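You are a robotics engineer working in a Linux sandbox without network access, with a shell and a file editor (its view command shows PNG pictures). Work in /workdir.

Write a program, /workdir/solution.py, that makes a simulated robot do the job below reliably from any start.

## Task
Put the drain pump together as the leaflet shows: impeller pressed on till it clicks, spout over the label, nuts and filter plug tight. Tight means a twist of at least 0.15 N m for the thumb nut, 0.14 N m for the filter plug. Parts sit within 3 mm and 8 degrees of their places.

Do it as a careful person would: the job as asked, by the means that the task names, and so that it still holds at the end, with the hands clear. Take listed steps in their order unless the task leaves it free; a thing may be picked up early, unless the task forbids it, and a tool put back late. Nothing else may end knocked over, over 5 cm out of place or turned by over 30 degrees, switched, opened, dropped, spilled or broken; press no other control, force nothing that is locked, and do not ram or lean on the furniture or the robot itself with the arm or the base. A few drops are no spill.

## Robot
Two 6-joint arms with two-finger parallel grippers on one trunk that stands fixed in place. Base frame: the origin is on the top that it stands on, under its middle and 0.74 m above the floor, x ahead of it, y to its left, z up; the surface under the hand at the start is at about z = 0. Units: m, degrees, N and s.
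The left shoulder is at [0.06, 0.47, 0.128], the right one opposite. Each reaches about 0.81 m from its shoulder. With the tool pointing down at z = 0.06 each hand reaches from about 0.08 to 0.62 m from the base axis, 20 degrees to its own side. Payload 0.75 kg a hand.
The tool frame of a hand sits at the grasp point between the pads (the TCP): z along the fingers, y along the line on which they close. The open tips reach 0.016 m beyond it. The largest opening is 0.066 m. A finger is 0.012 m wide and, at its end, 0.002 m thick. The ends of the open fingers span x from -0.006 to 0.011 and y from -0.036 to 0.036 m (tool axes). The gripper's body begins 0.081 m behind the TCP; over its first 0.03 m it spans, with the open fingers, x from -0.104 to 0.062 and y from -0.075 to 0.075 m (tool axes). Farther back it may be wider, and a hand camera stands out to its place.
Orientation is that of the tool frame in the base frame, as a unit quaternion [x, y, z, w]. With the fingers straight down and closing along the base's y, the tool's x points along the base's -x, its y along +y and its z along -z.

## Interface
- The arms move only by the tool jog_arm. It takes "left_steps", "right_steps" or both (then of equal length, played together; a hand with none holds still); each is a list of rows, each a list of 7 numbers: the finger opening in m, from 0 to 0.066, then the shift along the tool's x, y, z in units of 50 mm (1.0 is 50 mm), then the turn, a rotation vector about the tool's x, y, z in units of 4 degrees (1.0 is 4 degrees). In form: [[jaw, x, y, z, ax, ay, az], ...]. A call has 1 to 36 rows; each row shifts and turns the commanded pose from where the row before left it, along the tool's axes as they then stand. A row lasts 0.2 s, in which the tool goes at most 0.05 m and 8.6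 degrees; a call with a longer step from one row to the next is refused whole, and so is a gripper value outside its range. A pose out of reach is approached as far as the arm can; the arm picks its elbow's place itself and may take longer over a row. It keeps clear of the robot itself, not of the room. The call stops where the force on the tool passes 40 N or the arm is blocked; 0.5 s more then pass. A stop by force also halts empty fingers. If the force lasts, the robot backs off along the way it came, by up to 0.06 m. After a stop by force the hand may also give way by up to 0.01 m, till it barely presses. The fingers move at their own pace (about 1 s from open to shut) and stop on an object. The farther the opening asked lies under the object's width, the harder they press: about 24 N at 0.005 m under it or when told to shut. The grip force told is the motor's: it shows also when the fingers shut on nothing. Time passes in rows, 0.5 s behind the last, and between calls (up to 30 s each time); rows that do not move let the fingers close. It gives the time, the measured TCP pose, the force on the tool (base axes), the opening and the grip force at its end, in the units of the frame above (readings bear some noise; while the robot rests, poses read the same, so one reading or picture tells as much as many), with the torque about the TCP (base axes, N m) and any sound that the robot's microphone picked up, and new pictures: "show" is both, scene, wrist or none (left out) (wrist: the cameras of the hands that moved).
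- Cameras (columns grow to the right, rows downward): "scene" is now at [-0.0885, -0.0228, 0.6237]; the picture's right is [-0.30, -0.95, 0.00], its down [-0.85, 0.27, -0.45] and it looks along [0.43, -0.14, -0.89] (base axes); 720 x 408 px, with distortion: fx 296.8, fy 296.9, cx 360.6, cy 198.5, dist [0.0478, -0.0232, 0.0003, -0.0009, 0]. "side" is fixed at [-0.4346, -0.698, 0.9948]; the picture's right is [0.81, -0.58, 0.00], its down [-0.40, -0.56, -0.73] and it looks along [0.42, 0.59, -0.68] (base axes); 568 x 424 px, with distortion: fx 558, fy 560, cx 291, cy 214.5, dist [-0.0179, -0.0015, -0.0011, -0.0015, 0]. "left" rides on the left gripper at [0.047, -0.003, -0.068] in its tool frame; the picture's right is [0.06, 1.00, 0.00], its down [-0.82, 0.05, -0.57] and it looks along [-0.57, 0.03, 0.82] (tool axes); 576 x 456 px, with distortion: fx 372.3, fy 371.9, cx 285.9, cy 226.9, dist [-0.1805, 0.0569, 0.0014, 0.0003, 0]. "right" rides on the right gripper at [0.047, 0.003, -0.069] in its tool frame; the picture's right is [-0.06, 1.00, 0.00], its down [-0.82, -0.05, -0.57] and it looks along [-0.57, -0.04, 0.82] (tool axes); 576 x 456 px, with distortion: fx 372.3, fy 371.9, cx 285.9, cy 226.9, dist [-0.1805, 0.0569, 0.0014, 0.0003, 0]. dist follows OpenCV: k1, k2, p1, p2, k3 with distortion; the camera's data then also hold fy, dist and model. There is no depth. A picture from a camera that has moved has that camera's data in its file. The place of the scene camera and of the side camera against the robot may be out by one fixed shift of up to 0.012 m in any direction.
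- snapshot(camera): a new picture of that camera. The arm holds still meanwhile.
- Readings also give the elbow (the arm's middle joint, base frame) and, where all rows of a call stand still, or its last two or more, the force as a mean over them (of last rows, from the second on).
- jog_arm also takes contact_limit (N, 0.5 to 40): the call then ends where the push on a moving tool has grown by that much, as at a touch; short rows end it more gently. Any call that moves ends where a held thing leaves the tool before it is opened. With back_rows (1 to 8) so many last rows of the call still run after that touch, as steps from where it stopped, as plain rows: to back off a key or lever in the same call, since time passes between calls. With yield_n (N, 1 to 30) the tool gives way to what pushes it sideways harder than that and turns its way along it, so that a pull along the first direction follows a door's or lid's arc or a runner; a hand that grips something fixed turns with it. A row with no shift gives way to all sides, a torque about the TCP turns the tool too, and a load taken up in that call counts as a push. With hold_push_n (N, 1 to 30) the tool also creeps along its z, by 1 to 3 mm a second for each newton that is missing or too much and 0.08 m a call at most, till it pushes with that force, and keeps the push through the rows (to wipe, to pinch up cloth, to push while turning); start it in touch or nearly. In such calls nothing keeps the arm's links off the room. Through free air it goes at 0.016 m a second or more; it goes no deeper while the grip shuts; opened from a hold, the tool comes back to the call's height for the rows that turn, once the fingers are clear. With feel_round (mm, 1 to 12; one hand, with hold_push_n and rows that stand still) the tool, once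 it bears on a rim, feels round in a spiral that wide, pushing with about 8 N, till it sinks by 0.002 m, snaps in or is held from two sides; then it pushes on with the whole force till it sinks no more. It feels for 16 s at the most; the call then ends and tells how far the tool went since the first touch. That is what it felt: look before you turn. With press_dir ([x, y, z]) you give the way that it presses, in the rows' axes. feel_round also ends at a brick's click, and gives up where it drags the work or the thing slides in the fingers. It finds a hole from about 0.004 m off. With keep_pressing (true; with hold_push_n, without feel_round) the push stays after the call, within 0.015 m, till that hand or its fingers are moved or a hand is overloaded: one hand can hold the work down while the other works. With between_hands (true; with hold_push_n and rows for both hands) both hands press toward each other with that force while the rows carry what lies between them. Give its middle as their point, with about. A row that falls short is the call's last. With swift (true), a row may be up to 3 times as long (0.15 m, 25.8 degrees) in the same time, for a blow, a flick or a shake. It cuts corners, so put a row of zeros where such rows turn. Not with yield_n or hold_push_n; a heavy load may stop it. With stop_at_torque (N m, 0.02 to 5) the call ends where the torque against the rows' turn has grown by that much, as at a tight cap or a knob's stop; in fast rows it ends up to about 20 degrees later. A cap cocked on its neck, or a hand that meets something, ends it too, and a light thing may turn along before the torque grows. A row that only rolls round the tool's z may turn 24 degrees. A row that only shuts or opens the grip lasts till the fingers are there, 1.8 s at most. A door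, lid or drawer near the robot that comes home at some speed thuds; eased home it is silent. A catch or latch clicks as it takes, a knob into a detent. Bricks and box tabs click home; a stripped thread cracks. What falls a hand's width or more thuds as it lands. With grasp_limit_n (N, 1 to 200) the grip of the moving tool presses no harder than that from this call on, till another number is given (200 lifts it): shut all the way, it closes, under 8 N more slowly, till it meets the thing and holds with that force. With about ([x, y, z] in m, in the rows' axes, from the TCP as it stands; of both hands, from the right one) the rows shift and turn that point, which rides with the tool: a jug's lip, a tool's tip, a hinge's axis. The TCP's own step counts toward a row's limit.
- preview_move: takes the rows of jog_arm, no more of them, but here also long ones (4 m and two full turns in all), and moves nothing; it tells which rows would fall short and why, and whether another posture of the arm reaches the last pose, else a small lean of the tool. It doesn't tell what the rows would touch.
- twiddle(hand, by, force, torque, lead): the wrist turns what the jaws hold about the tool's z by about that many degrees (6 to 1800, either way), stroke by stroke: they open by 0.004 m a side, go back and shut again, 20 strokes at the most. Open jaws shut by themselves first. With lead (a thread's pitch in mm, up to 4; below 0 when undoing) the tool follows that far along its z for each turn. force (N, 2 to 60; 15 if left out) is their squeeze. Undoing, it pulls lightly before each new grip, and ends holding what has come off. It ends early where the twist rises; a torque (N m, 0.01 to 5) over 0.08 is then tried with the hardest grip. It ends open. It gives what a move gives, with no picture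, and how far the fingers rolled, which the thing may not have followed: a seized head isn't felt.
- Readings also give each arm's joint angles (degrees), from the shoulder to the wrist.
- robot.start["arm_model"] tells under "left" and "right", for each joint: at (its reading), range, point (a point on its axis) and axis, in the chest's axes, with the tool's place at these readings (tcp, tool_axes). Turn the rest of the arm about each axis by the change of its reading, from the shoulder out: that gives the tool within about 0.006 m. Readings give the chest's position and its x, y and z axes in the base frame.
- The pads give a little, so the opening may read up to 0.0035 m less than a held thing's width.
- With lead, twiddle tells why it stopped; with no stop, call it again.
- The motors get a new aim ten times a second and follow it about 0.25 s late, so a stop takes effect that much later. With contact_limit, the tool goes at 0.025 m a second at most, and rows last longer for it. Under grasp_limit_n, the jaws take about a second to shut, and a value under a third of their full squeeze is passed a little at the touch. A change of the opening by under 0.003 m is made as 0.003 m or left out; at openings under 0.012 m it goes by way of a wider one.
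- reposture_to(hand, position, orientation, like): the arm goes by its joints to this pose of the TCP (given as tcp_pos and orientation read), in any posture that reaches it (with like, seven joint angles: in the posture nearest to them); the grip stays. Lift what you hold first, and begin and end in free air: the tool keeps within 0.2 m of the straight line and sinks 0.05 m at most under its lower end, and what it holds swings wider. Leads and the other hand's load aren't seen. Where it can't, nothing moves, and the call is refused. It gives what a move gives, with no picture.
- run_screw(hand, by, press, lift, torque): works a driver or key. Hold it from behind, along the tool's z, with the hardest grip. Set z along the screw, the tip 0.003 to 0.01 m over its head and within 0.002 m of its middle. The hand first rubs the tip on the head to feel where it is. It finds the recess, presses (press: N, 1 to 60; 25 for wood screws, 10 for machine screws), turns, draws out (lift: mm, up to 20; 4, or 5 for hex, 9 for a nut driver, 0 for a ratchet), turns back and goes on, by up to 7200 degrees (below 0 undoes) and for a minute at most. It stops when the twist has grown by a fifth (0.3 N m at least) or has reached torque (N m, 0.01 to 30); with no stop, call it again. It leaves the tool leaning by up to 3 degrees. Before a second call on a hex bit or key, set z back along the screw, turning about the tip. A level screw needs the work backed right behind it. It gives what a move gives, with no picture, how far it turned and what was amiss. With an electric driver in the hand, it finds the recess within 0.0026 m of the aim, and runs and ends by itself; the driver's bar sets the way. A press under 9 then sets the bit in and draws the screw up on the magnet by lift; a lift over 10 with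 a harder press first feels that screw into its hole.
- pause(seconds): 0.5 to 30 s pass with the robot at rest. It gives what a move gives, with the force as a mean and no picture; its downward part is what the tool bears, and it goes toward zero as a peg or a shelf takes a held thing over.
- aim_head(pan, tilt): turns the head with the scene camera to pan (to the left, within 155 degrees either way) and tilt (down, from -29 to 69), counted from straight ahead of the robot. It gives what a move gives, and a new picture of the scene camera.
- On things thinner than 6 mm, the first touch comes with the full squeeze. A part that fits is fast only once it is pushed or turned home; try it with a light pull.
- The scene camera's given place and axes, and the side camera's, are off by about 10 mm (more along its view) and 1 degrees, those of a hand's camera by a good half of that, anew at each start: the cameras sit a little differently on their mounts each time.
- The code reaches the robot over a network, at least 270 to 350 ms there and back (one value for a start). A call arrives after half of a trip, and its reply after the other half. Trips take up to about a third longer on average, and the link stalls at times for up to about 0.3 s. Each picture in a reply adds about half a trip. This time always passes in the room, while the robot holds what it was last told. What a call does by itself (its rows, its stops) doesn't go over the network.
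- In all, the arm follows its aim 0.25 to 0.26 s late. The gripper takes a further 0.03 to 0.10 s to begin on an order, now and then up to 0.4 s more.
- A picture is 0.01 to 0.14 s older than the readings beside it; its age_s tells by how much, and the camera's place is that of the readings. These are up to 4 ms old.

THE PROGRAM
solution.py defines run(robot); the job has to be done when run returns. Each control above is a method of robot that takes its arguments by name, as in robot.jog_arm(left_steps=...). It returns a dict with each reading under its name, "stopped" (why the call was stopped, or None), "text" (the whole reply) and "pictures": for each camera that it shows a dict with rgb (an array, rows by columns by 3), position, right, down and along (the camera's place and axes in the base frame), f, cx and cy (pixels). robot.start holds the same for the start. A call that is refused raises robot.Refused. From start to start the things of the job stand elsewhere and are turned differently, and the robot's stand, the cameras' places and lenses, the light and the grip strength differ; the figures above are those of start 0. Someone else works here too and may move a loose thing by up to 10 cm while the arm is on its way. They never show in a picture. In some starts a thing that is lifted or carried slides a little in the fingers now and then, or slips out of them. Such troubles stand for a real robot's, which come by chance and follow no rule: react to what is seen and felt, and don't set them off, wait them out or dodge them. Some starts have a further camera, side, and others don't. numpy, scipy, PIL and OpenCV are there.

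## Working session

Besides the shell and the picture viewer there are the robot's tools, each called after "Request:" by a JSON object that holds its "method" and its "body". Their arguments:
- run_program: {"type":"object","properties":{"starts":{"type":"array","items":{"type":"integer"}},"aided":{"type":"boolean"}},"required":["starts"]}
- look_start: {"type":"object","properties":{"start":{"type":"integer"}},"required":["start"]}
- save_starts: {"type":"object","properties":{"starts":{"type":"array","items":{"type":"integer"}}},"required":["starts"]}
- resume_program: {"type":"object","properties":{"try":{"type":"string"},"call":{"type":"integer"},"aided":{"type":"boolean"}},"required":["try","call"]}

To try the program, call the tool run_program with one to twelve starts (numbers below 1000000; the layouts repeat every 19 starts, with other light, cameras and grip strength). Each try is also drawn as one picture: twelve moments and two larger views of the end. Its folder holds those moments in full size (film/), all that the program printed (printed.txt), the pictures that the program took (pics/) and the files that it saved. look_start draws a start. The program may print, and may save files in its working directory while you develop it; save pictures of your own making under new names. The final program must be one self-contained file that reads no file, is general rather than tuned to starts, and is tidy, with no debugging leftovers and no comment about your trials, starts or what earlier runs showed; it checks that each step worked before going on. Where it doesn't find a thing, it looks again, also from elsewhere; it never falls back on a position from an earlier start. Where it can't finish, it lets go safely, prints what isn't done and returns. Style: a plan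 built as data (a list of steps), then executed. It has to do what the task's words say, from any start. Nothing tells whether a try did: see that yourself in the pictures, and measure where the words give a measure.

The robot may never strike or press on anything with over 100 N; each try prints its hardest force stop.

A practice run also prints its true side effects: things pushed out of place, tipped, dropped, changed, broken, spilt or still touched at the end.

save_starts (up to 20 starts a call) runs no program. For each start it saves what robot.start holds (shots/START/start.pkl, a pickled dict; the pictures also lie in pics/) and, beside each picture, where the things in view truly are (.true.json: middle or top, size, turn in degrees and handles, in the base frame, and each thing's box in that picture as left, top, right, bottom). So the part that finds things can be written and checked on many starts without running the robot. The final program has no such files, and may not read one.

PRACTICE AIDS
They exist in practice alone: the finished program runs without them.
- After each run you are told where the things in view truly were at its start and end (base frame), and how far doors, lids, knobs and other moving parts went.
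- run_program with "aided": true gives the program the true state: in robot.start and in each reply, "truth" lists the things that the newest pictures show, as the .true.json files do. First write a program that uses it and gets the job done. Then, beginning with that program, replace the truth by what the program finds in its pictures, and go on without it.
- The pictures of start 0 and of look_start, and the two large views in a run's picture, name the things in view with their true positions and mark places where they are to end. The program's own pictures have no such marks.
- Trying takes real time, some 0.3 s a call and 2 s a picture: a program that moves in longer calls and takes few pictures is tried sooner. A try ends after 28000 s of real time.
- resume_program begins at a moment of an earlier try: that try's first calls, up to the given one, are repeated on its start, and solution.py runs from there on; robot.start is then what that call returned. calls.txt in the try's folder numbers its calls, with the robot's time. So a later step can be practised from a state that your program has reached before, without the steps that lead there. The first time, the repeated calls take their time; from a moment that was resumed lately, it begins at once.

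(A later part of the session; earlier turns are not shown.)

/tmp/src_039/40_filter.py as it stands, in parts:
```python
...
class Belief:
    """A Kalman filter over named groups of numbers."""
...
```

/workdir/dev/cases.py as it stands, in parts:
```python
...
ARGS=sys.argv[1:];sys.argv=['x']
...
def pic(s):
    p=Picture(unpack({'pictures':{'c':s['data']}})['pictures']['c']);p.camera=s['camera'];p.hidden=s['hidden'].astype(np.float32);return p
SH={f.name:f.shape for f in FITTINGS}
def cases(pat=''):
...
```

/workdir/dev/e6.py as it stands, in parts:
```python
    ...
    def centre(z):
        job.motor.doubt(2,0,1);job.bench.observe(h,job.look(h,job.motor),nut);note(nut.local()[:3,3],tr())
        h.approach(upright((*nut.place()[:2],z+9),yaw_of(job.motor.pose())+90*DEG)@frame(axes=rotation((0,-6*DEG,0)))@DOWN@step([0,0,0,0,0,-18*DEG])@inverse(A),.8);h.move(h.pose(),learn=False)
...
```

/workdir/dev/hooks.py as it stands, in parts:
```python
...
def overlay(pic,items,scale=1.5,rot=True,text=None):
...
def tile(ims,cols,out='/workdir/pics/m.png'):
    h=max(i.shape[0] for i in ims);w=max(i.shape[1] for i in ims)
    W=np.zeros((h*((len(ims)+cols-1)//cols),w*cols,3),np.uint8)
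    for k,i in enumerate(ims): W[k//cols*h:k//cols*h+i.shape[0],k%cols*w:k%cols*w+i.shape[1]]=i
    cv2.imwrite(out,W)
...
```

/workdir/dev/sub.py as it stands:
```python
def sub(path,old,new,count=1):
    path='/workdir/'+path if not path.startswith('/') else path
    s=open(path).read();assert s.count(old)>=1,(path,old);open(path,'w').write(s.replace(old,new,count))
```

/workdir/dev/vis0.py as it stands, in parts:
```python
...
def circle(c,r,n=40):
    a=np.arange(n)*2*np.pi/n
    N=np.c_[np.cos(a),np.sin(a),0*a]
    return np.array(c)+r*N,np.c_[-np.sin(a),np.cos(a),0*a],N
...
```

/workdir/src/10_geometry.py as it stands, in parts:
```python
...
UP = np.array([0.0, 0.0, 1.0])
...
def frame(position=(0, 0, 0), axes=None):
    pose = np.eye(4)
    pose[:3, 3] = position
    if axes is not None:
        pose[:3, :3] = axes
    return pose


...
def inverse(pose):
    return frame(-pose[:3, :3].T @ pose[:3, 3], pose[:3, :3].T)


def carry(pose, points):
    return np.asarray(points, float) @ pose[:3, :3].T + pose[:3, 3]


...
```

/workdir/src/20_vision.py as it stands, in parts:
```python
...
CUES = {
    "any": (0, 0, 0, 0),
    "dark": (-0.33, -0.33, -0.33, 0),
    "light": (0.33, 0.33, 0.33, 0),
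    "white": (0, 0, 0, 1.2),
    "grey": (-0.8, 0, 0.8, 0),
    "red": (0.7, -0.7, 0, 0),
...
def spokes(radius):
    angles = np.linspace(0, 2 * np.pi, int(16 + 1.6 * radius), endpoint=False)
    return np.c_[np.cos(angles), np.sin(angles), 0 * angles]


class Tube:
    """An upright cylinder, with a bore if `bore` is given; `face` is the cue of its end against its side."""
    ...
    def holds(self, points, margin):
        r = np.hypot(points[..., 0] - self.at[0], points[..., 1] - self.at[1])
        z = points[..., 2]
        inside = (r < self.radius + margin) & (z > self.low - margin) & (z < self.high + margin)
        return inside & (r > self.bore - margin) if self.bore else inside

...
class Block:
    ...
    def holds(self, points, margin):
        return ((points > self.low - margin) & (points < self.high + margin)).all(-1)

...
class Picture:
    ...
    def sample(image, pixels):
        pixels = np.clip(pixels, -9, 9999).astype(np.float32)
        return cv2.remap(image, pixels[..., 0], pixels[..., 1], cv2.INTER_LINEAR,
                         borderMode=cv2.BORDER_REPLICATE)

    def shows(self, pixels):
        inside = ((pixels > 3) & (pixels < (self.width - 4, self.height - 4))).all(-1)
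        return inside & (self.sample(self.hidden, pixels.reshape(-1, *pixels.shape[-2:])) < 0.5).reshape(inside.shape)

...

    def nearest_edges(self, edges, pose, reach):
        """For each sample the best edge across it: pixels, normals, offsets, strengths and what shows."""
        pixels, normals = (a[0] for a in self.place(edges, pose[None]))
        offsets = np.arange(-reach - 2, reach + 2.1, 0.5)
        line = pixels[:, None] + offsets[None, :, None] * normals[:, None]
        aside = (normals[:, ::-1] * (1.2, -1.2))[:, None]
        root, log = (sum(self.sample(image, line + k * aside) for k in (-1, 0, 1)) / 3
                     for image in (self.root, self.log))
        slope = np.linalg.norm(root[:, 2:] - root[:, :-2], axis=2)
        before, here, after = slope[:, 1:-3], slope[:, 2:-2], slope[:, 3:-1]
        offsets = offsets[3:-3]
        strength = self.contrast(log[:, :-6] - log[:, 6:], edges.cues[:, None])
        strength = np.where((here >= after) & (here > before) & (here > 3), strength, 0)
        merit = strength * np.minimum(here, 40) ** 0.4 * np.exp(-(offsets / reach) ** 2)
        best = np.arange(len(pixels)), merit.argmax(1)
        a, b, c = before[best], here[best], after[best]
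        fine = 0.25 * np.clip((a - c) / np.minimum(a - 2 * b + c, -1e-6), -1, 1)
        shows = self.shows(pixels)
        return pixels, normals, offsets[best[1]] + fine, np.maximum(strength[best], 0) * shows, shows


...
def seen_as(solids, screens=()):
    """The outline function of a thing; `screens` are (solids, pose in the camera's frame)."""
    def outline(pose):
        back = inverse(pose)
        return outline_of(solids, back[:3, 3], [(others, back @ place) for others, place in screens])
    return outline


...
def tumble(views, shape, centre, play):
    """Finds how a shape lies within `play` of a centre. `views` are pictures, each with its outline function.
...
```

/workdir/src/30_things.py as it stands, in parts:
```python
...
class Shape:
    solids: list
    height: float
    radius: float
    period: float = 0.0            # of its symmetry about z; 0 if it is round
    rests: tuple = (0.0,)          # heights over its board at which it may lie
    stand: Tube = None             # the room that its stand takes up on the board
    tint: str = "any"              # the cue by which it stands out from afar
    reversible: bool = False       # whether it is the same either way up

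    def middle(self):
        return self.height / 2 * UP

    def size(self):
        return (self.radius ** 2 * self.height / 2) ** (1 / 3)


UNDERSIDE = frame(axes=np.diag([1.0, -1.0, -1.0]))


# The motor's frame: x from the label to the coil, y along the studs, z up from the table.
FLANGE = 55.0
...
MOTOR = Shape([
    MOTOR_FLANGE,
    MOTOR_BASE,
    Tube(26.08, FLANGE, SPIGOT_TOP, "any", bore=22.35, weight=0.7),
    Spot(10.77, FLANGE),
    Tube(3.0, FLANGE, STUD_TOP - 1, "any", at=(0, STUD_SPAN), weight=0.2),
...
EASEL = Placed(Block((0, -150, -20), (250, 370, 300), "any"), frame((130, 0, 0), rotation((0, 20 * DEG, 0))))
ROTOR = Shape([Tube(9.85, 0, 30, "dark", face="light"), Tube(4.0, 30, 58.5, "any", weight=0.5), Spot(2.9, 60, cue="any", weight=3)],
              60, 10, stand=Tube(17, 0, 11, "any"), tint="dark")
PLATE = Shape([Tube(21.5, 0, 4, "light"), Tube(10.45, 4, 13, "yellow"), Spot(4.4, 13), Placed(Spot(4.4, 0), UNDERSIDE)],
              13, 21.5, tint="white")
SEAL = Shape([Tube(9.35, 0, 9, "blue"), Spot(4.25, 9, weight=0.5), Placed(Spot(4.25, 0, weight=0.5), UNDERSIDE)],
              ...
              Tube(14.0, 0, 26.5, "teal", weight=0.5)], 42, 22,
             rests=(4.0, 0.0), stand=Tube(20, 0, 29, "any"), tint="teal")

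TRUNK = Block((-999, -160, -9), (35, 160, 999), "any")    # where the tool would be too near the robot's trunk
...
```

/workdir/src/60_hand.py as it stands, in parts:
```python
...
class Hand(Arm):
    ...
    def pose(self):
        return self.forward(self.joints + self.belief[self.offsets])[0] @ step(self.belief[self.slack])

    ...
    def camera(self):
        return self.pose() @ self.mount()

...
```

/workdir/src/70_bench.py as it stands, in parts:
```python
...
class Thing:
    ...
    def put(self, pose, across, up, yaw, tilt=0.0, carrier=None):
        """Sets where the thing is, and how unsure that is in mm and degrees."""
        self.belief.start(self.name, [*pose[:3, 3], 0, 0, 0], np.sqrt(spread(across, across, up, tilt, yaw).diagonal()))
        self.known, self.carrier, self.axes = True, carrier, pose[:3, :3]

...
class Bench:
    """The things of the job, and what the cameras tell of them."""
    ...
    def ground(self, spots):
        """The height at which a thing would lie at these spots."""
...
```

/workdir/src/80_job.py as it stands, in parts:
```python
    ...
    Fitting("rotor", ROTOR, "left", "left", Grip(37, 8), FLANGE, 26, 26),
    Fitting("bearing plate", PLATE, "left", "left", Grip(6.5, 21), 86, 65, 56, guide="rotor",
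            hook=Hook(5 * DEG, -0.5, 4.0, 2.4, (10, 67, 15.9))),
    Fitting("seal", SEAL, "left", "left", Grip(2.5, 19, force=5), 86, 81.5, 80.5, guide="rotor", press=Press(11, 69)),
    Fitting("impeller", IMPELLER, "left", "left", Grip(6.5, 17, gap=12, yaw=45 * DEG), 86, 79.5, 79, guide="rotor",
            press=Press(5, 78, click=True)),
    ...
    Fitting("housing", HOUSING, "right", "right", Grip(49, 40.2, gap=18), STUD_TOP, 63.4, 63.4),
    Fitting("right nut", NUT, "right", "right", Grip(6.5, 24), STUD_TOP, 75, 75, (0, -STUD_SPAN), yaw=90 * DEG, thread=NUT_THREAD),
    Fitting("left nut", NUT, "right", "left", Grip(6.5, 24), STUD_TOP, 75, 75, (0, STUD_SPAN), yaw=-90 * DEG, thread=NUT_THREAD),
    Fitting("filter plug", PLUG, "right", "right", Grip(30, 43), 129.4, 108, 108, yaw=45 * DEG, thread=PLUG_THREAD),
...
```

```bash
cd /workdir && cat dev/cases.py dev/c2.py dev/e13.py dev/first.py dev/replay.py dev/r.py ov.py; ls runs | tail -50 | tr '\n' ' '; cp -r src bak/src_041
```

```text
import sys,glob
ARGS=sys.argv[1:];sys.argv=['x']
exec(open('/workdir/dev/replay.py').read())
def note(*a): pass
def pic(s):
    p=Picture(unpack({'pictures':{'c':s['data']}})['pictures']['c']);p.camera=s['camera'];p.hidden=s['hidden'].astype(np.float32);return p
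SH={f.name:f.shape for f in FITTINGS}
def cases(pat=''):
    for r in sorted(glob.glob('/workdir/runs/04[0-9]_*/cases.pkl')):
        log=open(r.replace('cases.pkl','film.txt')).read() if 0 else ''
        M=[t for t in pickle.load(open(r.replace('cases','rec'),'rb'))[0]['truth'] if t['name']=='pump motor'][0] if not os.path.exists(r+'.m') else pickle.load(open(r+'.m','rb'))
        if not os.path.exists(r+'.m'): pickle.dump(M,open(r+'.m','wb'))
        for c in pickle.load(open(r,'rb')):
            c['shift']=(c['things']['motor'][:3,3]-1000*np.array(M['centre']))*(1,1,0)
            c['id']=r.split('/')[-2][1:3]+'_'+r.split('/')[-2][9:]+c['name'].replace(' ','_')
            if re.search(pat,c['id']) and c['close']: yield c
import re
exec(open('/workdir/dev/cases.py').read())
ims=[];rng=np.random.default_rng(0)
for c in list(cases(ARGS[0]))[int(ARGS[1])::int(ARGS[2])]:
    t=c['truth'];sh=SH[c['name']];t0=time.time()
    if len(ARGS)>3 and t['tilt']<int(ARGS[3]): continue
    others=[(SH.get(n,MOTOR).solids,p) for n,p in c['things'].items() if 'board' not in n]+[([SH[n].stand],frame((*f[:2],11))) for n,f in c['firsts'].items() if f is not None and SH[n].stand]
    views=[]
    tc=1000*np.array(t['centre'])+OFF(c) if 'OFF' in globals() else 1000*np.array(t['centre'])
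    for s in c['close']:
        p=pic(s);views.append((p,seen_as(sh.solids,[(a,inverse(p.camera)@b) for a,b in others if np.linalg.norm((b[:3,3]-tc)[:2])<120])))
    # the belief's frame is some mm off the true one: centre on the motor
    rec=c.get('motor_true')
    score,pose=tumble(views,sh,tc+c.get('shift',0),0.45*sh.size())
    mid=carry(pose,sh.middle())
    pickle.dump(pose,open(f"/tmp/pose_{c['id']}.pkl",'wb'))
    print(c['id'],len(views),'true',t['tilt'],'est',round(tilt_of(pose)/DEG),'score %.2f'%score,(mid-tc-c.get('shift',0)).round(),'%.0fs'%(time.time()-t0),flush=True)
    for p,o in views[:2]:
     q=inverse(p.camera)@pose;im=overlay(p,[(o(q),q)],1,False);px=p.pixels(carry(q,sh.middle()));R=int(max(sh.radius,sh.height/2)*372/q[2,3]*1.2+15)
     im=cv2.resize(cv2.getRectSubPix(im,(2*R,2*R),tuple(map(float,px)))[::-1,::-1].copy(),(180,180));cv2.putText(im,c['id'][3:14],(2,12),0,.42,(255,0,255),1);ims.append(im)
tile(ims[:36],9,f'/workdir/pics/m{ARGS[1]}.png')

def tr(job,name):
    key={'seal':'shaft seal','gasket':'gasket ring','housing':'pump housing'}.get(name,name.replace('left ','thumb ').replace('right ','thumb '))
    return [t for t in job.link.reply.get('truth',[]) if t['name']==key]
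def nearest(job,name,p,skip=()):
    T=[t for t in tr(job,name) if all(np.linalg.norm(1000*np.array(t['centre'])[:2]-s[:2])>14 for s in skip)]
    return min(T,key=lambda t:np.linalg.norm(1000*np.array(t['centre'])[:2]-p[:2])) if T else None
def exp(robot):
    job=Job(robot,FITTINGS);job.survey();rng=np.random.default_rng(int(robot.start['left_tcp_pos'][0]*1e4))
    cases=[];nuts=[]
    def shot(h,p):
        return dict(data=pack({'pictures':{'c':job.link.reply['pictures'][h.side]}})['pictures']['c'],camera=h.camera(),hidden=p.hidden>0.5)
    for f in FITTINGS:
        try:
            h=job.use(f.board);part=job.parts[f.name]
            job.pick(f);high=rng.uniform()<0.45
            goal=job.lifted(job.over(f,f.rim)) if f is not LEFT_NUT else job.lifted(shifted(h.pose(),(job.motor.place()+(0,-47,0)-h.pose()[:3,3])*(1,1,0)))
            way=job.way_to(goal);k=int(rng.uniform(0.1,0.8)*len(way))
            if high: way=[shifted(p,max(125-p[2,3],0)*UP) for p in way]
            h.move(*way[:k+1]);foot=h.foot();h.let_go();h.jaw=min(f.grip.width+25,66);h.move(*way[k+1:k+3],learn=False)
            part.carrier=job.motor;last=part.last.copy()
            h.jaw=66;job.clear_out();job.link.call('pause',seconds=2)
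            job.link.call('snapshot',camera='scene')
            skip=[p.place() for p in job.parts.values() if p.known and p.shape is NUT]+nuts if f.shape is NUT else []
            t=nearest(job,f.name,last,skip)
            case=dict(name=f.name,high=high,foot=foot,last=last,wide=[],close=[],things={x.name:x.pose() for x in job.bench.things()+list(job.bench.boards.values())},firsts={p.name:p.first for p in job.parts.values()})
            for yaw in (0,50,90):
                p=job.face(np.array([*last[:2],11]),270,yaw,15)
                if p: case['wide'].append(shot(h,p));t=nearest(job,f.name,last,skip) or t;break
            note('DROP',f.name,'high' if high else 'low','foot',foot,'from',last[:2],t and (1000*np.array(t['centre']),t['tilt']))
            if not t: continue
            c=1000*np.array(t['centre']);case['truth']=t
            if f.shape is NUT: nuts.append(c)
            for yaw in (0,50,90):
                p=job.face(np.array([*(c[:2]+rng.uniform(-70,70,2)),11]),270,yaw,15)
                if p: case['wide'].append(shot(h,p));break
            for yaw in (0,120,60,-60,180):
                v=job.lifted(h.vantage(c,120+2*f.shape.radius,h.inward*yaw*DEG),True);v=shifted(v,max(1000*t['foot_top_z'][1]+45-v[2,3],0)*UP)
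                if len(case['close'])<3 and job.within_reach(v):
                    job.travel(v);case['close'].append(shot(h,h.picture()));case['truth']=nearest(job,f.name,c) or t
            cases.append(case)
        except Trouble as e:
            note('EVENT',f.name,str(e)[:80]);job.parts[f.name].carrier=job.motor;job.parts[f.name].known=False
            try: job.recover(True)
            except Trouble as e: note('EVENT2',e)
        pickle.dump(cases,open('cases.pkl','wb'))
run=exp
PLAN=PLAN[:7]+[PLAN[8]]
exec(open('/workdir/dev/common.py').read())
import glob,sys
DEV['out']='/tmp/rp';os.makedirs('/tmp/rp',exist_ok=True)
class Done(BaseException): pass
class Fake:
    class Refused(Exception): pass
    def __init__(s,n,stop=10**9):
        s.dir=glob.glob(f'/workdir/runs/{n}' if '_' in str(n) else f'/workdir/runs/{int(n):03d}_*')[0];s.start,s.calls=pickle.load(open(s.dir+'/rec.pkl','rb'));s.start=unpack(s.start);s.i=0;s.stop=stop
    def __getattr__(s,name):
        if name.startswith('__'): raise AttributeError(name)
        def call(**k):
            if s.i>=min(s.stop,len(s.calls)): raise Done()
            n,_,r=s.calls[s.i];s.i+=1
            assert n==name,(s.i,n,name)
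            if isinstance(r,str): raise s.Refused(r)
            return unpack(r)
        return call
def job_at(n,state,call):
    """the job as saved at a checkpoint, with the readings and picture of a later call of run n"""
    f=Fake(n);job=restore(state,Recorder(f))
    for _,_,r in f.calls[:call]:
        if not isinstance(r,str):
            job.link.reply={**job.link.reply,**r}
            for l in job.link.listeners: l()
    data=unpack(f.calls[call-1][2])['pictures'];cam=list(data)[0];p=Picture(data[cam])
    if cam in job.hands: job.hands[cam].mask(p)
    return job,p
import sys,subprocess
# r.py RUN FIRST [LAST] [python statement] : builds a resuming solution and tells the call to resume at
run,first=sys.argv[1],int(sys.argv[2]);last=sys.argv[3] if len(sys.argv)>3 else 99
open('/tmp/extra.py','w').write(f"\n{sys.argv[4] if len(sys.argv)>4 else ''}\nrun=resumed('{run}',{first},{last})\n")
subprocess.run(['python3','/workdir/build.py','dev','/tmp/extra.py'])
print([l for l in open(f'/workdir/runs/{run}/log.txt') if f'=== step {first} ' in l])
import sys,cv2,numpy as np,glob
# ov.py run cols n1 n2 ... (crop to the middle unless cols is negative)
d=glob.glob(f"/workdir/runs/{sys.argv[1]}" if "_" in sys.argv[1] else f"/workdir/runs/{int(sys.argv[1]):03d}_*")[0];cols=int(sys.argv[2]);ims=[]
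for n in sys.argv[3:]:
    im=cv2.imread(f'{d}/ov_{int(n):04d}.jpg')
    if cols>0: top=im[:22,:440].copy();im=im[130:570,140:580].copy();im[:22]=top
    ims.append(im)
cols=abs(cols);h=max(i.shape[0] for i in ims);w=max(i.shape[1] for i in ims)
W=np.zeros((h*((len(ims)+cols-1)//cols),w*cols,3),np.uint8)
for k,i in enumerate(ims): W[k//cols*h:k//cols*h+i.shape[0],k%cols*w:k%cols*w+i.shape[1]]=i
cv2.imwrite('/workdir/pics/m.png',W)
026_start7 027_start0 027_start10 027_start12 027_start17 027_start3 027_start7 028_start7 029_start7 030_start7 031_start7 032_start7 033_start7 034_start7 035_start7 036_start7 037_start13 037_start5 038_start20 038_start21 038_start22 038_start23 038_start25 038_start27 038_start28 038_start30 038_start34 038_start35 038_start37 038_start38 039_start20 039_start22 039_start25 039_start34 039_start41 039_start42 039_start43 039_start44 039_start45 039_start46 040_start20 040_start21 040_start23 040_start25 040_start27 040_start28 040_start30 040_start35 040_start37 040_start38 
```

View /workdir/start0/pics/000_scene.png

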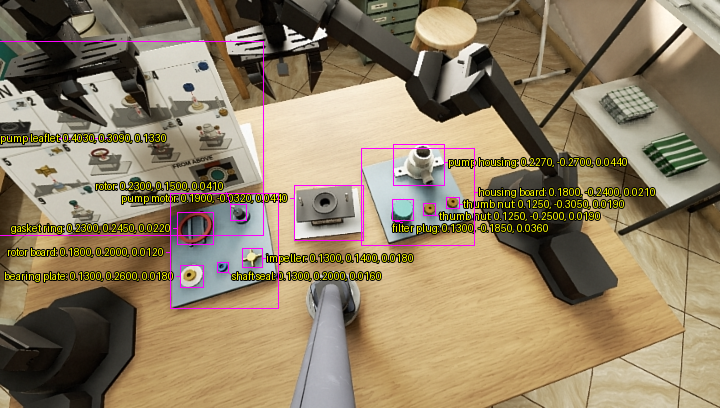

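```bash
cd /workdir && cat > /tmp/ed.py <<'EOF'
exec(open('/workdir/dev/sub.py').read())
V='/workdir/src/20_vision.py';T='/workdir/src/30_things.py'
sub(V,'''    def nearest_edges(self, edges, pose, reach):''','''    def patches(self, shape, points):
        """How much it looks as if something of a shape's colour and size lay at each of these points."""
        points = carry(inverse(self.camera), points)
        pixels, radii = self.pixels(points), shape.girth() * self.focal[0] / np.maximum(points[:, 2], 60)
        tint = cv2.GaussianBlur(self.log @ np.float32(CUES[shape.tint]), (0, 0), 0.15 * np.median(radii))
        inner, outer, around = (self.sample(tint, pixels[:, None] + size * radii[:, None, None] * spokes(0)[:, :2])
                                for size in (0.35, 0.85, 1.6))
        return ((inner + outer).mean(1) / 2 - np.quantile(around, 0.75, axis=1)) * self.shows(pixels[None])[0]

    def nearest_edges(self, edges, pose, reach):''')
sub(T,'''    reversible: bool = False       # whether it is the same either way up

    def middle(self):
        return self.height / 2 * UP

    def size(self):
        return (self.radius ** 2 * self.height / 2) ** (1 / 3)
''','''    reversible: bool = False       # whether it is the same either way up
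    bulk: float = 0.5              # the share of its height at which the middle of its bulk lies

    def middle(self):
        return self.bulk * self.height * UP

    def size(self):
        return (self.radius ** 2 * self.height / 2) ** (1 / 3)

    def girth(self):
        """The radius of the patch as which it shows from afar."""
        return min(max(self.size(), 0.95 * self.radius), 36)
''')
sub(T,'''stand=Tube(17, 0, 11, "any"), tint="dark")''','''stand=Tube(17, 0, 11, "any"), tint="dark", bulk=0.3)''')
sub(T,'''tint="teal")''','''tint="teal", bulk=0.6)''')
EOF
python3 /tmp/ed.py; cat dev/common.py; python3 build.py dev
cat > dev/c3.py <<'EOF'
exec(open('/workdir/dev/cases.py').read())
for c in cases(ARGS[0]):
    t=c['truth'];sh=SH[c['name']];tc=1000*np.array(t['centre'])+c['shift']
    if c['name'] in ('bearing plate','seal','impeller','gasket') and 0: continue
    b=Bench(None,Belief())
    for th in [b.motor,*b.boards.values()]: th.put(c['things'][th.name],1,1,1)
    out=[]
    for s in c['wide']:
        p=pic(s);centre=p.camera[:3,3]+270*p.camera[:3,2]
        ticks=np.arange(-220,221,sh.girth()/3);spots=np.array([(centre[0]+x,centre[1]+y,0) for x in ticks for y in ticks])
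        spots[:,2]=b.ground(spots)+min(sh.middle()[2],sh.girth())
        m=p.patches(sh,spots);found=[]
        if not p.shows(p.pixels(carry(inverse(p.camera),tc))[None])[0]: out.append('unseen');continue
        while len(found)<8:
            k=m.argmax();found.append((m[k],spots[k]));m=np.where(np.linalg.norm((spots-spots[k])[:,:2],axis=1)<2*sh.girth(),-9,m)
        known=[(n,q) for n,q in c['things'].items() if 'board' not in n]
        def tag(s):
            if np.linalg.norm((s-tc)[:2])<10+sh.girth(): return '*(%d)'%np.linalg.norm(s-tc)
            n=[n[:1].upper() if n!='right nut' and n!='left nut' else 'N' for n,q in known if np.linalg.norm((s-q[:3,3])[:2])<(SH.get(n,MOTOR).radius+5)]
            return n[0] if n else ''
        tags=[tag(s) for _,s in found];n=max(3,next((i+2 for i,x in enumerate(tags) if '*' in x),3))
        out.append(' '.join(f'{v:.2f}{x}' for (v,_),x in list(zip(found,tags))[:n]))
    print(c['id'][3:].ljust(16),str(t['tilt']).rjust(3),' | '.join(out))
EOF
python3 dev/c3.py . | sort -k1.3
```

```text
import glob,pickle,json,sys
for f in sorted(glob.glob('/workdir/src/*.py'))+['/workdir/dev/hooks.py']: exec(compile(open(f).read(),f,'exec'))
1970 lines
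37bearing_plate    0 0.49 0.36 0.31*(14) 0.29 | 0.50 0.33 0.33
25bearing_plate   19 0.53 0.48 0.45 | 0.53 0.51 0.34 0.31 0.30*(20) 0.26
30bearing_plate   23 0.54 0.40 0.34 | 0.48 0.38 0.35
23bearing_plate   29 0.30 0.30 0.28 | 0.41 0.30 0.25
35bearing_plate   30 0.47 0.31 0.29 | 0.54 0.43 0.41 0.38 0.28 0.22 0.22 0.21*(30)
21bearing_plate   37 0.64 0.55 0.34 | 0.59 0.56 0.34
21filter_plug      0 0.13*(10) 0.10 0.09 | 0.23*(7) 0.06 0.06
28filter_plug     79 0.43*(8) 0.11 0.06 | unseen
38filter_plug     86 0.55*(8) 0.13 0.12 | 0.52*(6) 0.07 0.07
20filter_plug     89 0.28*(6) 0.17 0.11 | 0.26*(0) 0.05 0.05
35filter_plug     96 0.40*(13) 0.06 0.05 | 0.37*(12) 0.18 0.16
27filter_plug    180 0.73*(4) 0.23 0.13 | 0.45*(5) 0.04 0.03
37housing          0 0.16 0.10 0.07 | 0.13 0.07 0.05
28housing          0 0.19 0.08 0.07 | 0.32M 0.18 0.14
27housing          0 0.19 0.14 0.13 0.09 0.06*(45) 0.01 | 0.16 0.07 0.05M
20housing          0 0.27 0.13 0.13 | 0.26 0.22 0.06
38housing          0 0.28 0.18 0.14 | 0.39 0.15 0.12
21housing          0 0.30 0.18 0.07*(36) 0.05 | 0.45 0.30 0.13
35housing          0 0.41 0.22*(43) 0.19 | 0.42 0.21*(43) 0.08M
30housing         27 0.26 0.22 0.18N | 0.24*(45) 0.11 0.06
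25housing         30 0.36*(57) 0.29M 0.14M | 0.39 0.32M 0.16
23housing        114 0.27 0.20 0.14 | 0.38 0.21 0.09 0.05*(41) 0.02
27left_nut         0 0.26 0.21*(11) 0.06 | 0.24*(8) 0.06 0.06
30left_nut         0 0.51*(2) 0.12 0.09 | 0.66*(2) 0.19 0.16
35left_nut         0 0.59*(2) 0.06 0.05 | 0.70*(0) 0.07 0.07
21left_nut         0 0.68*(4) 0.64 0.14 | 0.70*(2) 0.57 0.16
23left_nut        90 0.62 0.52*(5) 0.09 | 0.50*(6) 0.16 0.08
37left_nut        90 0.64*(4) 0.09 0.08 | 0.76 0.51*(4) 0.10
28left_nut       180 0.69*(4) 0.58 0.15 | 0.53 0.33*(1) 0.14
38right_nut        0 0.56 0.10 0.06 | 0.54 0.39N 0.08
28right_nut        0 0.59*(1) 0.55N 0.18 | 0.54N 0.47*(2) 0.07
30right_nut        0 0.63N 0.13*(16) 0.07 | 0.34 0.18 0.17
27right_nut        0 0.72*(3) 0.49N 0.09 | 0.86*(3) 0.79N 0.10
35right_nut        0 0.79N 0.30*(2) 0.10 | 0.86N 0.11*(3) 0.10
37right_nut      180 0.70*(3) 0.48N 0.10 | 0.25*(1) 0.22N 0.04
21right_nut      180 0.71*(2) 0.70N 0.12M | 0.73N 0.71*(4) 0.15
37rotor            0 0.60 0.58 0.57*(17) 0.55 | 0.72*(26) 0.62 0.57
28rotor            0 0.67 0.65*(16) 0.65 | 0.65 0.63 0.63 0.61 0.57*(18) 0.57M
20rotor            0 0.70 0.69*(29) 0.67 | 0.78*(29) 0.71 0.65
27rotor            0 0.98M 0.90*(69) 0.50M | 0.94*(70) 0.64 0.50*(19)
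25rotor           81 0.60 0.51S 0.49*(15) 0.48 | 0.63 0.63*(17) 0.57
23rotor           89 0.57 0.53*(16) 0.51 | 0.58 0.52 0.46M 0.36*(16) 0.32M
38rotor           89 0.65 0.58*(19) 0.56 | 0.93*(19) 0.65 0.62
21rotor           90 1.18M 0.72 0.62 0.55I 0.49S 0.46 0.43 0.41*(15) | 1.03M 0.63 0.60*(14) 0.38
35rotor           90 unseen | 0.63 0.60*(19) 0.54
30rotor          109 unseen | 0.95 0.82 0.75M
21seal             0 0.26 0.25 0.25*(1) 0.24G | 0.29*(1) 0.28 0.19
35seal             0 0.28*(3) 0.24 0.21 | 0.30*(3) 0.22 0.21G
```

```bash
cd /workdir && cat > dev/c4.py <<'EOF'
exec(open('/workdir/dev/cases.py').read())
ims=[]
for c in cases(ARGS[0]):
    t=c['truth'];tc=1000*np.array(t['centre'])+c['shift'];p=pic(c['wide'][0])
    im=overlay(p,[],1,False);cv2.circle(im,tuple(map(int,p.pixels(carry(inverse(p.camera),tc)))),6,(255,0,255),2)
    im=cv2.resize(im[::-1,::-1],(384,304),interpolation=cv2.INTER_AREA);cv2.putText(im,c['id'][3:]+' %d'%t['tilt'],(2,14),0,.5,(255,0,255),1);ims.append(im)
tile(ims[:12],4)
EOF
python3 dev/c4.py '(37|25|30|21)bear|(37|28|21|23)hous|(25|21|30|37)rot'
```

```text
(no output)
```

View /workdir/pics/m.png

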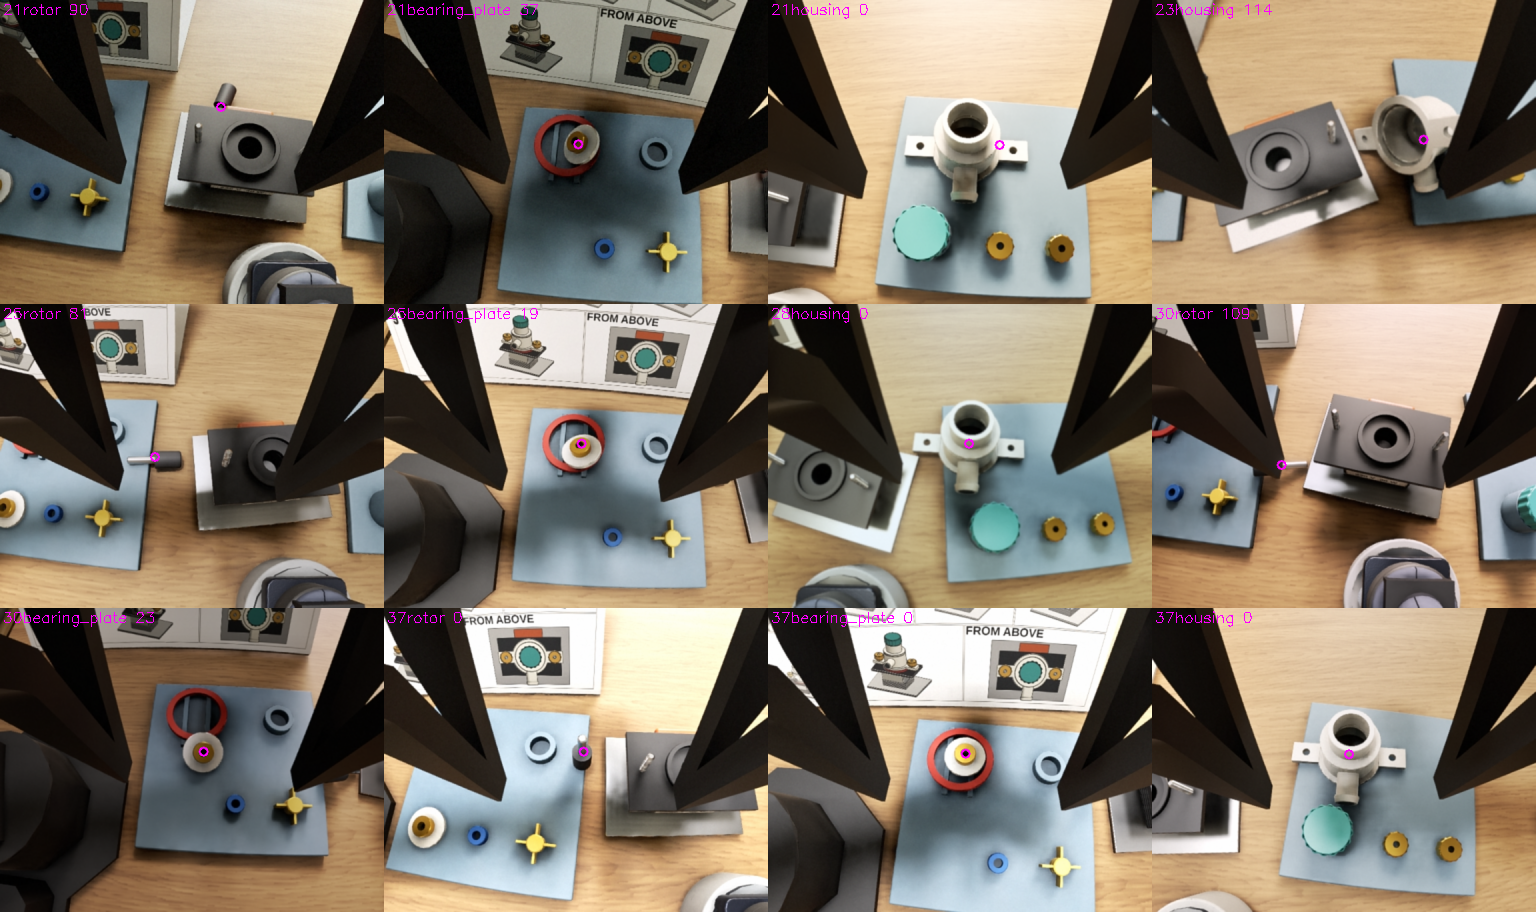

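```bash
cd /workdir && cat > /tmp/ed.py <<'EOF'
exec(open('/workdir/dev/sub.py').read())
V='/workdir/src/20_vision.py';T='/workdir/src/30_things.py'
sub(V,'''        inner, outer, around = (self.sample(tint, pixels[:, None] + size * radii[:, None, None] * spokes(0)[:, :2])
                                for size in (0.35, 0.85, 1.6))
        return ((inner + outer).mean(1) / 2 - np.quantile(around, 0.75, axis=1)) * self.shows(pixels[None])[0]
''','''        rings = [pixels[:, None] + size * radii[:, None, None] * spokes(0)[:, :2] for size in (0.4, 0.85, 1.5)]
        inner, outer, around = (np.where(self.shows(ring), self.sample(tint, ring), np.median(tint)) for ring in rings)
        inside = np.sort(np.c_[inner, outer])[:, 12:].mean(1)
        return (inside - np.sort(around)[:, 6:].mean(1)) * self.shows(pixels[None])[0]
''')
EOF
python3 /tmp/ed.py
cat > dev/c3.py <<'EOF'
exec(open('/workdir/dev/cases.py').read())
for c in list(cases(ARGS[0]))[int(ARGS[1])::2]:
    t=c['truth'];sh=SH[c['name']];tc=1000*np.array(t['centre'])+c['shift']
    if c['id'][3:]=='21housing' or c['id'][3:] in('38right_nut','30right_nut'): continue
    b=Bench(None,Belief())
    for th in [b.motor,*b.boards.values()]: th.put(c['things'][th.name],1,1,1)
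    others=[(SH.get(n,MOTOR).solids,p) for n,p in c['things'].items() if 'board' not in n]+[([SH[n].stand],frame((*f[:2],11))) for n,f in c['firsts'].items() if f is not None and SH[n].stand]
    out=[];t0=time.time()
    for s in c['wide'][:int(ARGS[3]) if len(ARGS)>3 else 2]:
        p=pic(s);centre=p.camera[:3,3]+270*p.camera[:3,2]
        ticks=np.arange(-220,221,sh.girth()/3);spots=np.array([(centre[0]+x,centre[1]+y,0) for x in ticks for y in ticks])
        spots[:,2]=b.ground(spots)+min(sh.middle()[2],sh.girth())
        m=p.patches(sh,spots);found=[]
        m[EASEL.holds(carry(inverse(b.boards['left'].pose()),spots),0)|TRUNK.holds(spots,0)]=-9
        for so,q in others:
            for x in so: m[x.holds(carry(inverse(q),spots),2)]=-9
        if not p.shows(p.pixels(carry(inverse(p.camera),tc))[None])[0]: out.append('unseen');continue
        while len(found)<6:
            k=m.argmax();found.append((m[k],spots[k]));m=np.where(np.linalg.norm((spots-spots[k])[:,:2],axis=1)<2*sh.girth(),-9,m)
        def tag(s): return '*(%d)'%np.linalg.norm(s-tc) if np.linalg.norm((s-tc)[:2])<10+sh.girth() else ''
        tags=[tag(s) for _,s in found];n=max(3,next((i+2 for i,x in enumerate(tags) if '*' in x),3))
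        def fit(s):
            if ARGS[2]!='t': return ''
            return '/%.2f'%tumble([(p,seen_as(sh.solids,[(a,inverse(p.camera)@q) for a,q in others if np.linalg.norm((q[:3,3]-s)[:2])<120]))],sh,s,0.6*sh.size())[0]
        out.append(' '.join(f'{v:.2f}{fit(s)}{x}' for (v,s),x in list(zip(found,tags))[:n]))
    print(c['id'][3:12].ljust(9),str(t['tilt']).rjust(3),' | '.join(out),'%.0fs'%(time.time()-t0) if ARGS[2]=='t' else '')
EOF
(python3 dev/c3.py 'bear|hous|rot|seal' 0 n > /tmp/a & python3 dev/c3.py 'bear|hous|rot|seal' 1 n > /tmp/b; wait; cat /tmp/a /tmp/b | sort -k1.3,1.6)
```

```text
21bearing  37 0.47 0.46*(13) 0.44 | 0.54*(12) 0.42 0.39 
23bearing  29 0.34 0.32 0.30*(29) 0.28 | 0.46 0.38 0.29 
25bearing  19 0.66*(16) 0.40 0.40 | 0.72 0.52*(20) 0.50 
30bearing  23 0.60 0.50 0.37 0.36*(8) 0.32 | 0.63 0.46 0.45 
35bearing  30 0.36 0.35 0.34 0.34 0.33 0.32*(28) | 0.66*(30) 0.48 0.41 
37bearing   0 0.82*(9) 0.41 0.39 | 0.44 0.41*(13) 0.38 
20housing   0 0.28 0.25 0.23 | 0.28 0.27 0.25 
23housing 114 0.49 0.34 0.10 0.09 0.09*(34) 0.08 | 0.24 0.24 0.23 
25housing  30 0.47*(52) 0.41 0.31 | 0.39 0.35*(54) 0.24 
27housing   0 0.33 0.27 0.23 | 0.33*(45) 0.25 0.21 
28housing   0 0.36 0.28 0.27 0.26*(41) 0.23 | 0.31 0.23 0.21 
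30housing  27 0.47 0.43 0.39 | 0.38 0.34 0.27 
35housing   0 0.30 0.25 0.25 0.19 0.19*(41) 0.16 | 0.29*(45) 0.20 0.19 
37housing   0 0.24 0.24*(34) 0.21 | 0.34 0.23 0.20 0.19*(33) 0.19 
38housing   0 0.35*(37) 0.24 0.23 | 0.26 0.24 0.24 0.22 0.19 0.19*(35) 
20rotor     0 1.18 0.81*(29) 0.76 | 0.90*(29) 0.75 0.62 
21rotor    90 1.63 0.80 0.72 0.71*(7) 0.54 | 1.30 0.81*(14) 0.69 
23rotor    89 0.71*(16) 0.56 0.55 | 0.70 0.59 0.48 0.40*(20) 0.32 
25rotor    81 0.72 0.69 0.66 0.64*(15) 0.57 | 0.88*(12) 0.77 0.69 
27rotor     0 1.33 1.14*(69) 0.68*(21) | 1.22*(69) 0.77 0.65 
28rotor     0 0.93 0.91*(16) 0.79 | 1.02 1.01 0.84 0.74*(18) 0.62 
30rotor   109 unseen | 1.08 1.00 0.85 
35rotor    90 unseen | 1.08 0.79*(15) 0.61*(24) 
37rotor     0 0.85*(15) 0.83 0.64 | 1.01*(16) 0.98 0.71 
38rotor    89 0.78*(19) 0.65 0.60 | 1.16*(16) 0.78 0.75 
21seal      0 0.33 0.32*(2) 0.26 | 0.36*(1) 0.26 0.24 
35seal      0 0.33*(3) 0.21 0.19 | 0.36*(5) 0.28 0.20 
```

```bash
cd /workdir && python3 - <<'EOF'
exec(open('/workdir/dev/sub.py').read())
sub('/workdir/src/20_vision.py','''    "grey": (-0.8''','''    "colourless": (-1.5, 0, -1.5, 3.5),
    "grey": (-0.8''')
s=open('/workdir/src/30_things.py').read().replace('tint="white"','tint="colourless"');open('/workdir/src/30_things.py','w').write(s)
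EOF
(python3 dev/c3.py 'bear|hous' 0 n > /tmp/a & python3 dev/c3.py 'bear|hous' 1 n > /tmp/b; wait; cat /tmp/a /tmp/b | sort -k1.3,1.6)
```

```text
21bearing  37 0.63*(17) 0.59 0.50 | 0.58*(13) 0.55 0.50 
23bearing  29 0.40 0.37 0.35 0.34*(29) 0.33 | 0.66 0.35 0.34 
25bearing  19 0.59*(16) 0.42 0.42 | 0.67*(16) 0.52 0.47 
30bearing  23 0.81 0.59 0.58 | 0.61 0.61 0.54 
35bearing  30 0.59 0.50 0.43 | 0.73 0.45 0.41 
37bearing   0 1.14*(9) 0.45 0.43 | 0.58*(9) 0.53 0.44 
20housing   0 0.29*(44) 0.28 0.27 | 0.34 0.31 0.26 
23housing 114 0.67 0.50 0.25 | 0.42 0.37 0.32 
25housing  30 0.47*(52) 0.47 0.43 | 0.55 0.41 0.38 0.36*(57) 0.32 
27housing   0 0.39 0.33 0.23 | 0.48 0.30 0.19 
28housing   0 0.37 0.24 0.24 0.24*(41) 0.23 | 0.25*(41) 0.20*(45) 0.19 
30housing  27 0.45 0.33 0.30 | 0.41*(54) 0.39 0.29 
35housing   0 0.46 0.41 0.30 | 0.41*(45) 0.40 0.31 
37housing   0 0.45 0.33*(34) 0.31 | 0.41 0.35*(32) 0.34 
38housing   0 0.39*(37) 0.36 0.30 | 0.31 0.29 0.28*(40) 0.20 
```

```bash
cd /workdir && cat > dev/c4.py <<'EOF'
exec(open('/workdir/dev/cases.py').read())
ims=[]
for c in cases(ARGS[0]):
    t=c['truth'];tc=1000*np.array(t['centre'])+c['shift'];p=pic(c['wide'][0])
    for cue in eval(ARGS[1]):
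        v=p.log@np.float32(cue);v=(v-np.median(v))*150+128
        im=cv2.cvtColor(np.clip(v,0,255).astype(np.uint8),cv2.COLOR_GRAY2BGR);im[p.hidden>0]=(60,0,0)
        im=cv2.resize(im[::-1,::-1],(288,228),interpolation=cv2.INTER_AREA);cv2.putText(im,c['id'][3:]+' %d'%t['tilt'],(2,14),0,.5,(255,0,255),1);ims.append(im)
tile(ims[:12],4)
EOF
python3 dev/c4.py '(30|35)bear|(28|23|27|20)hous' '[(-1.5,0,-1.5,3.5),(0,0,0,1.2)]'
```

```text
(no output)
```

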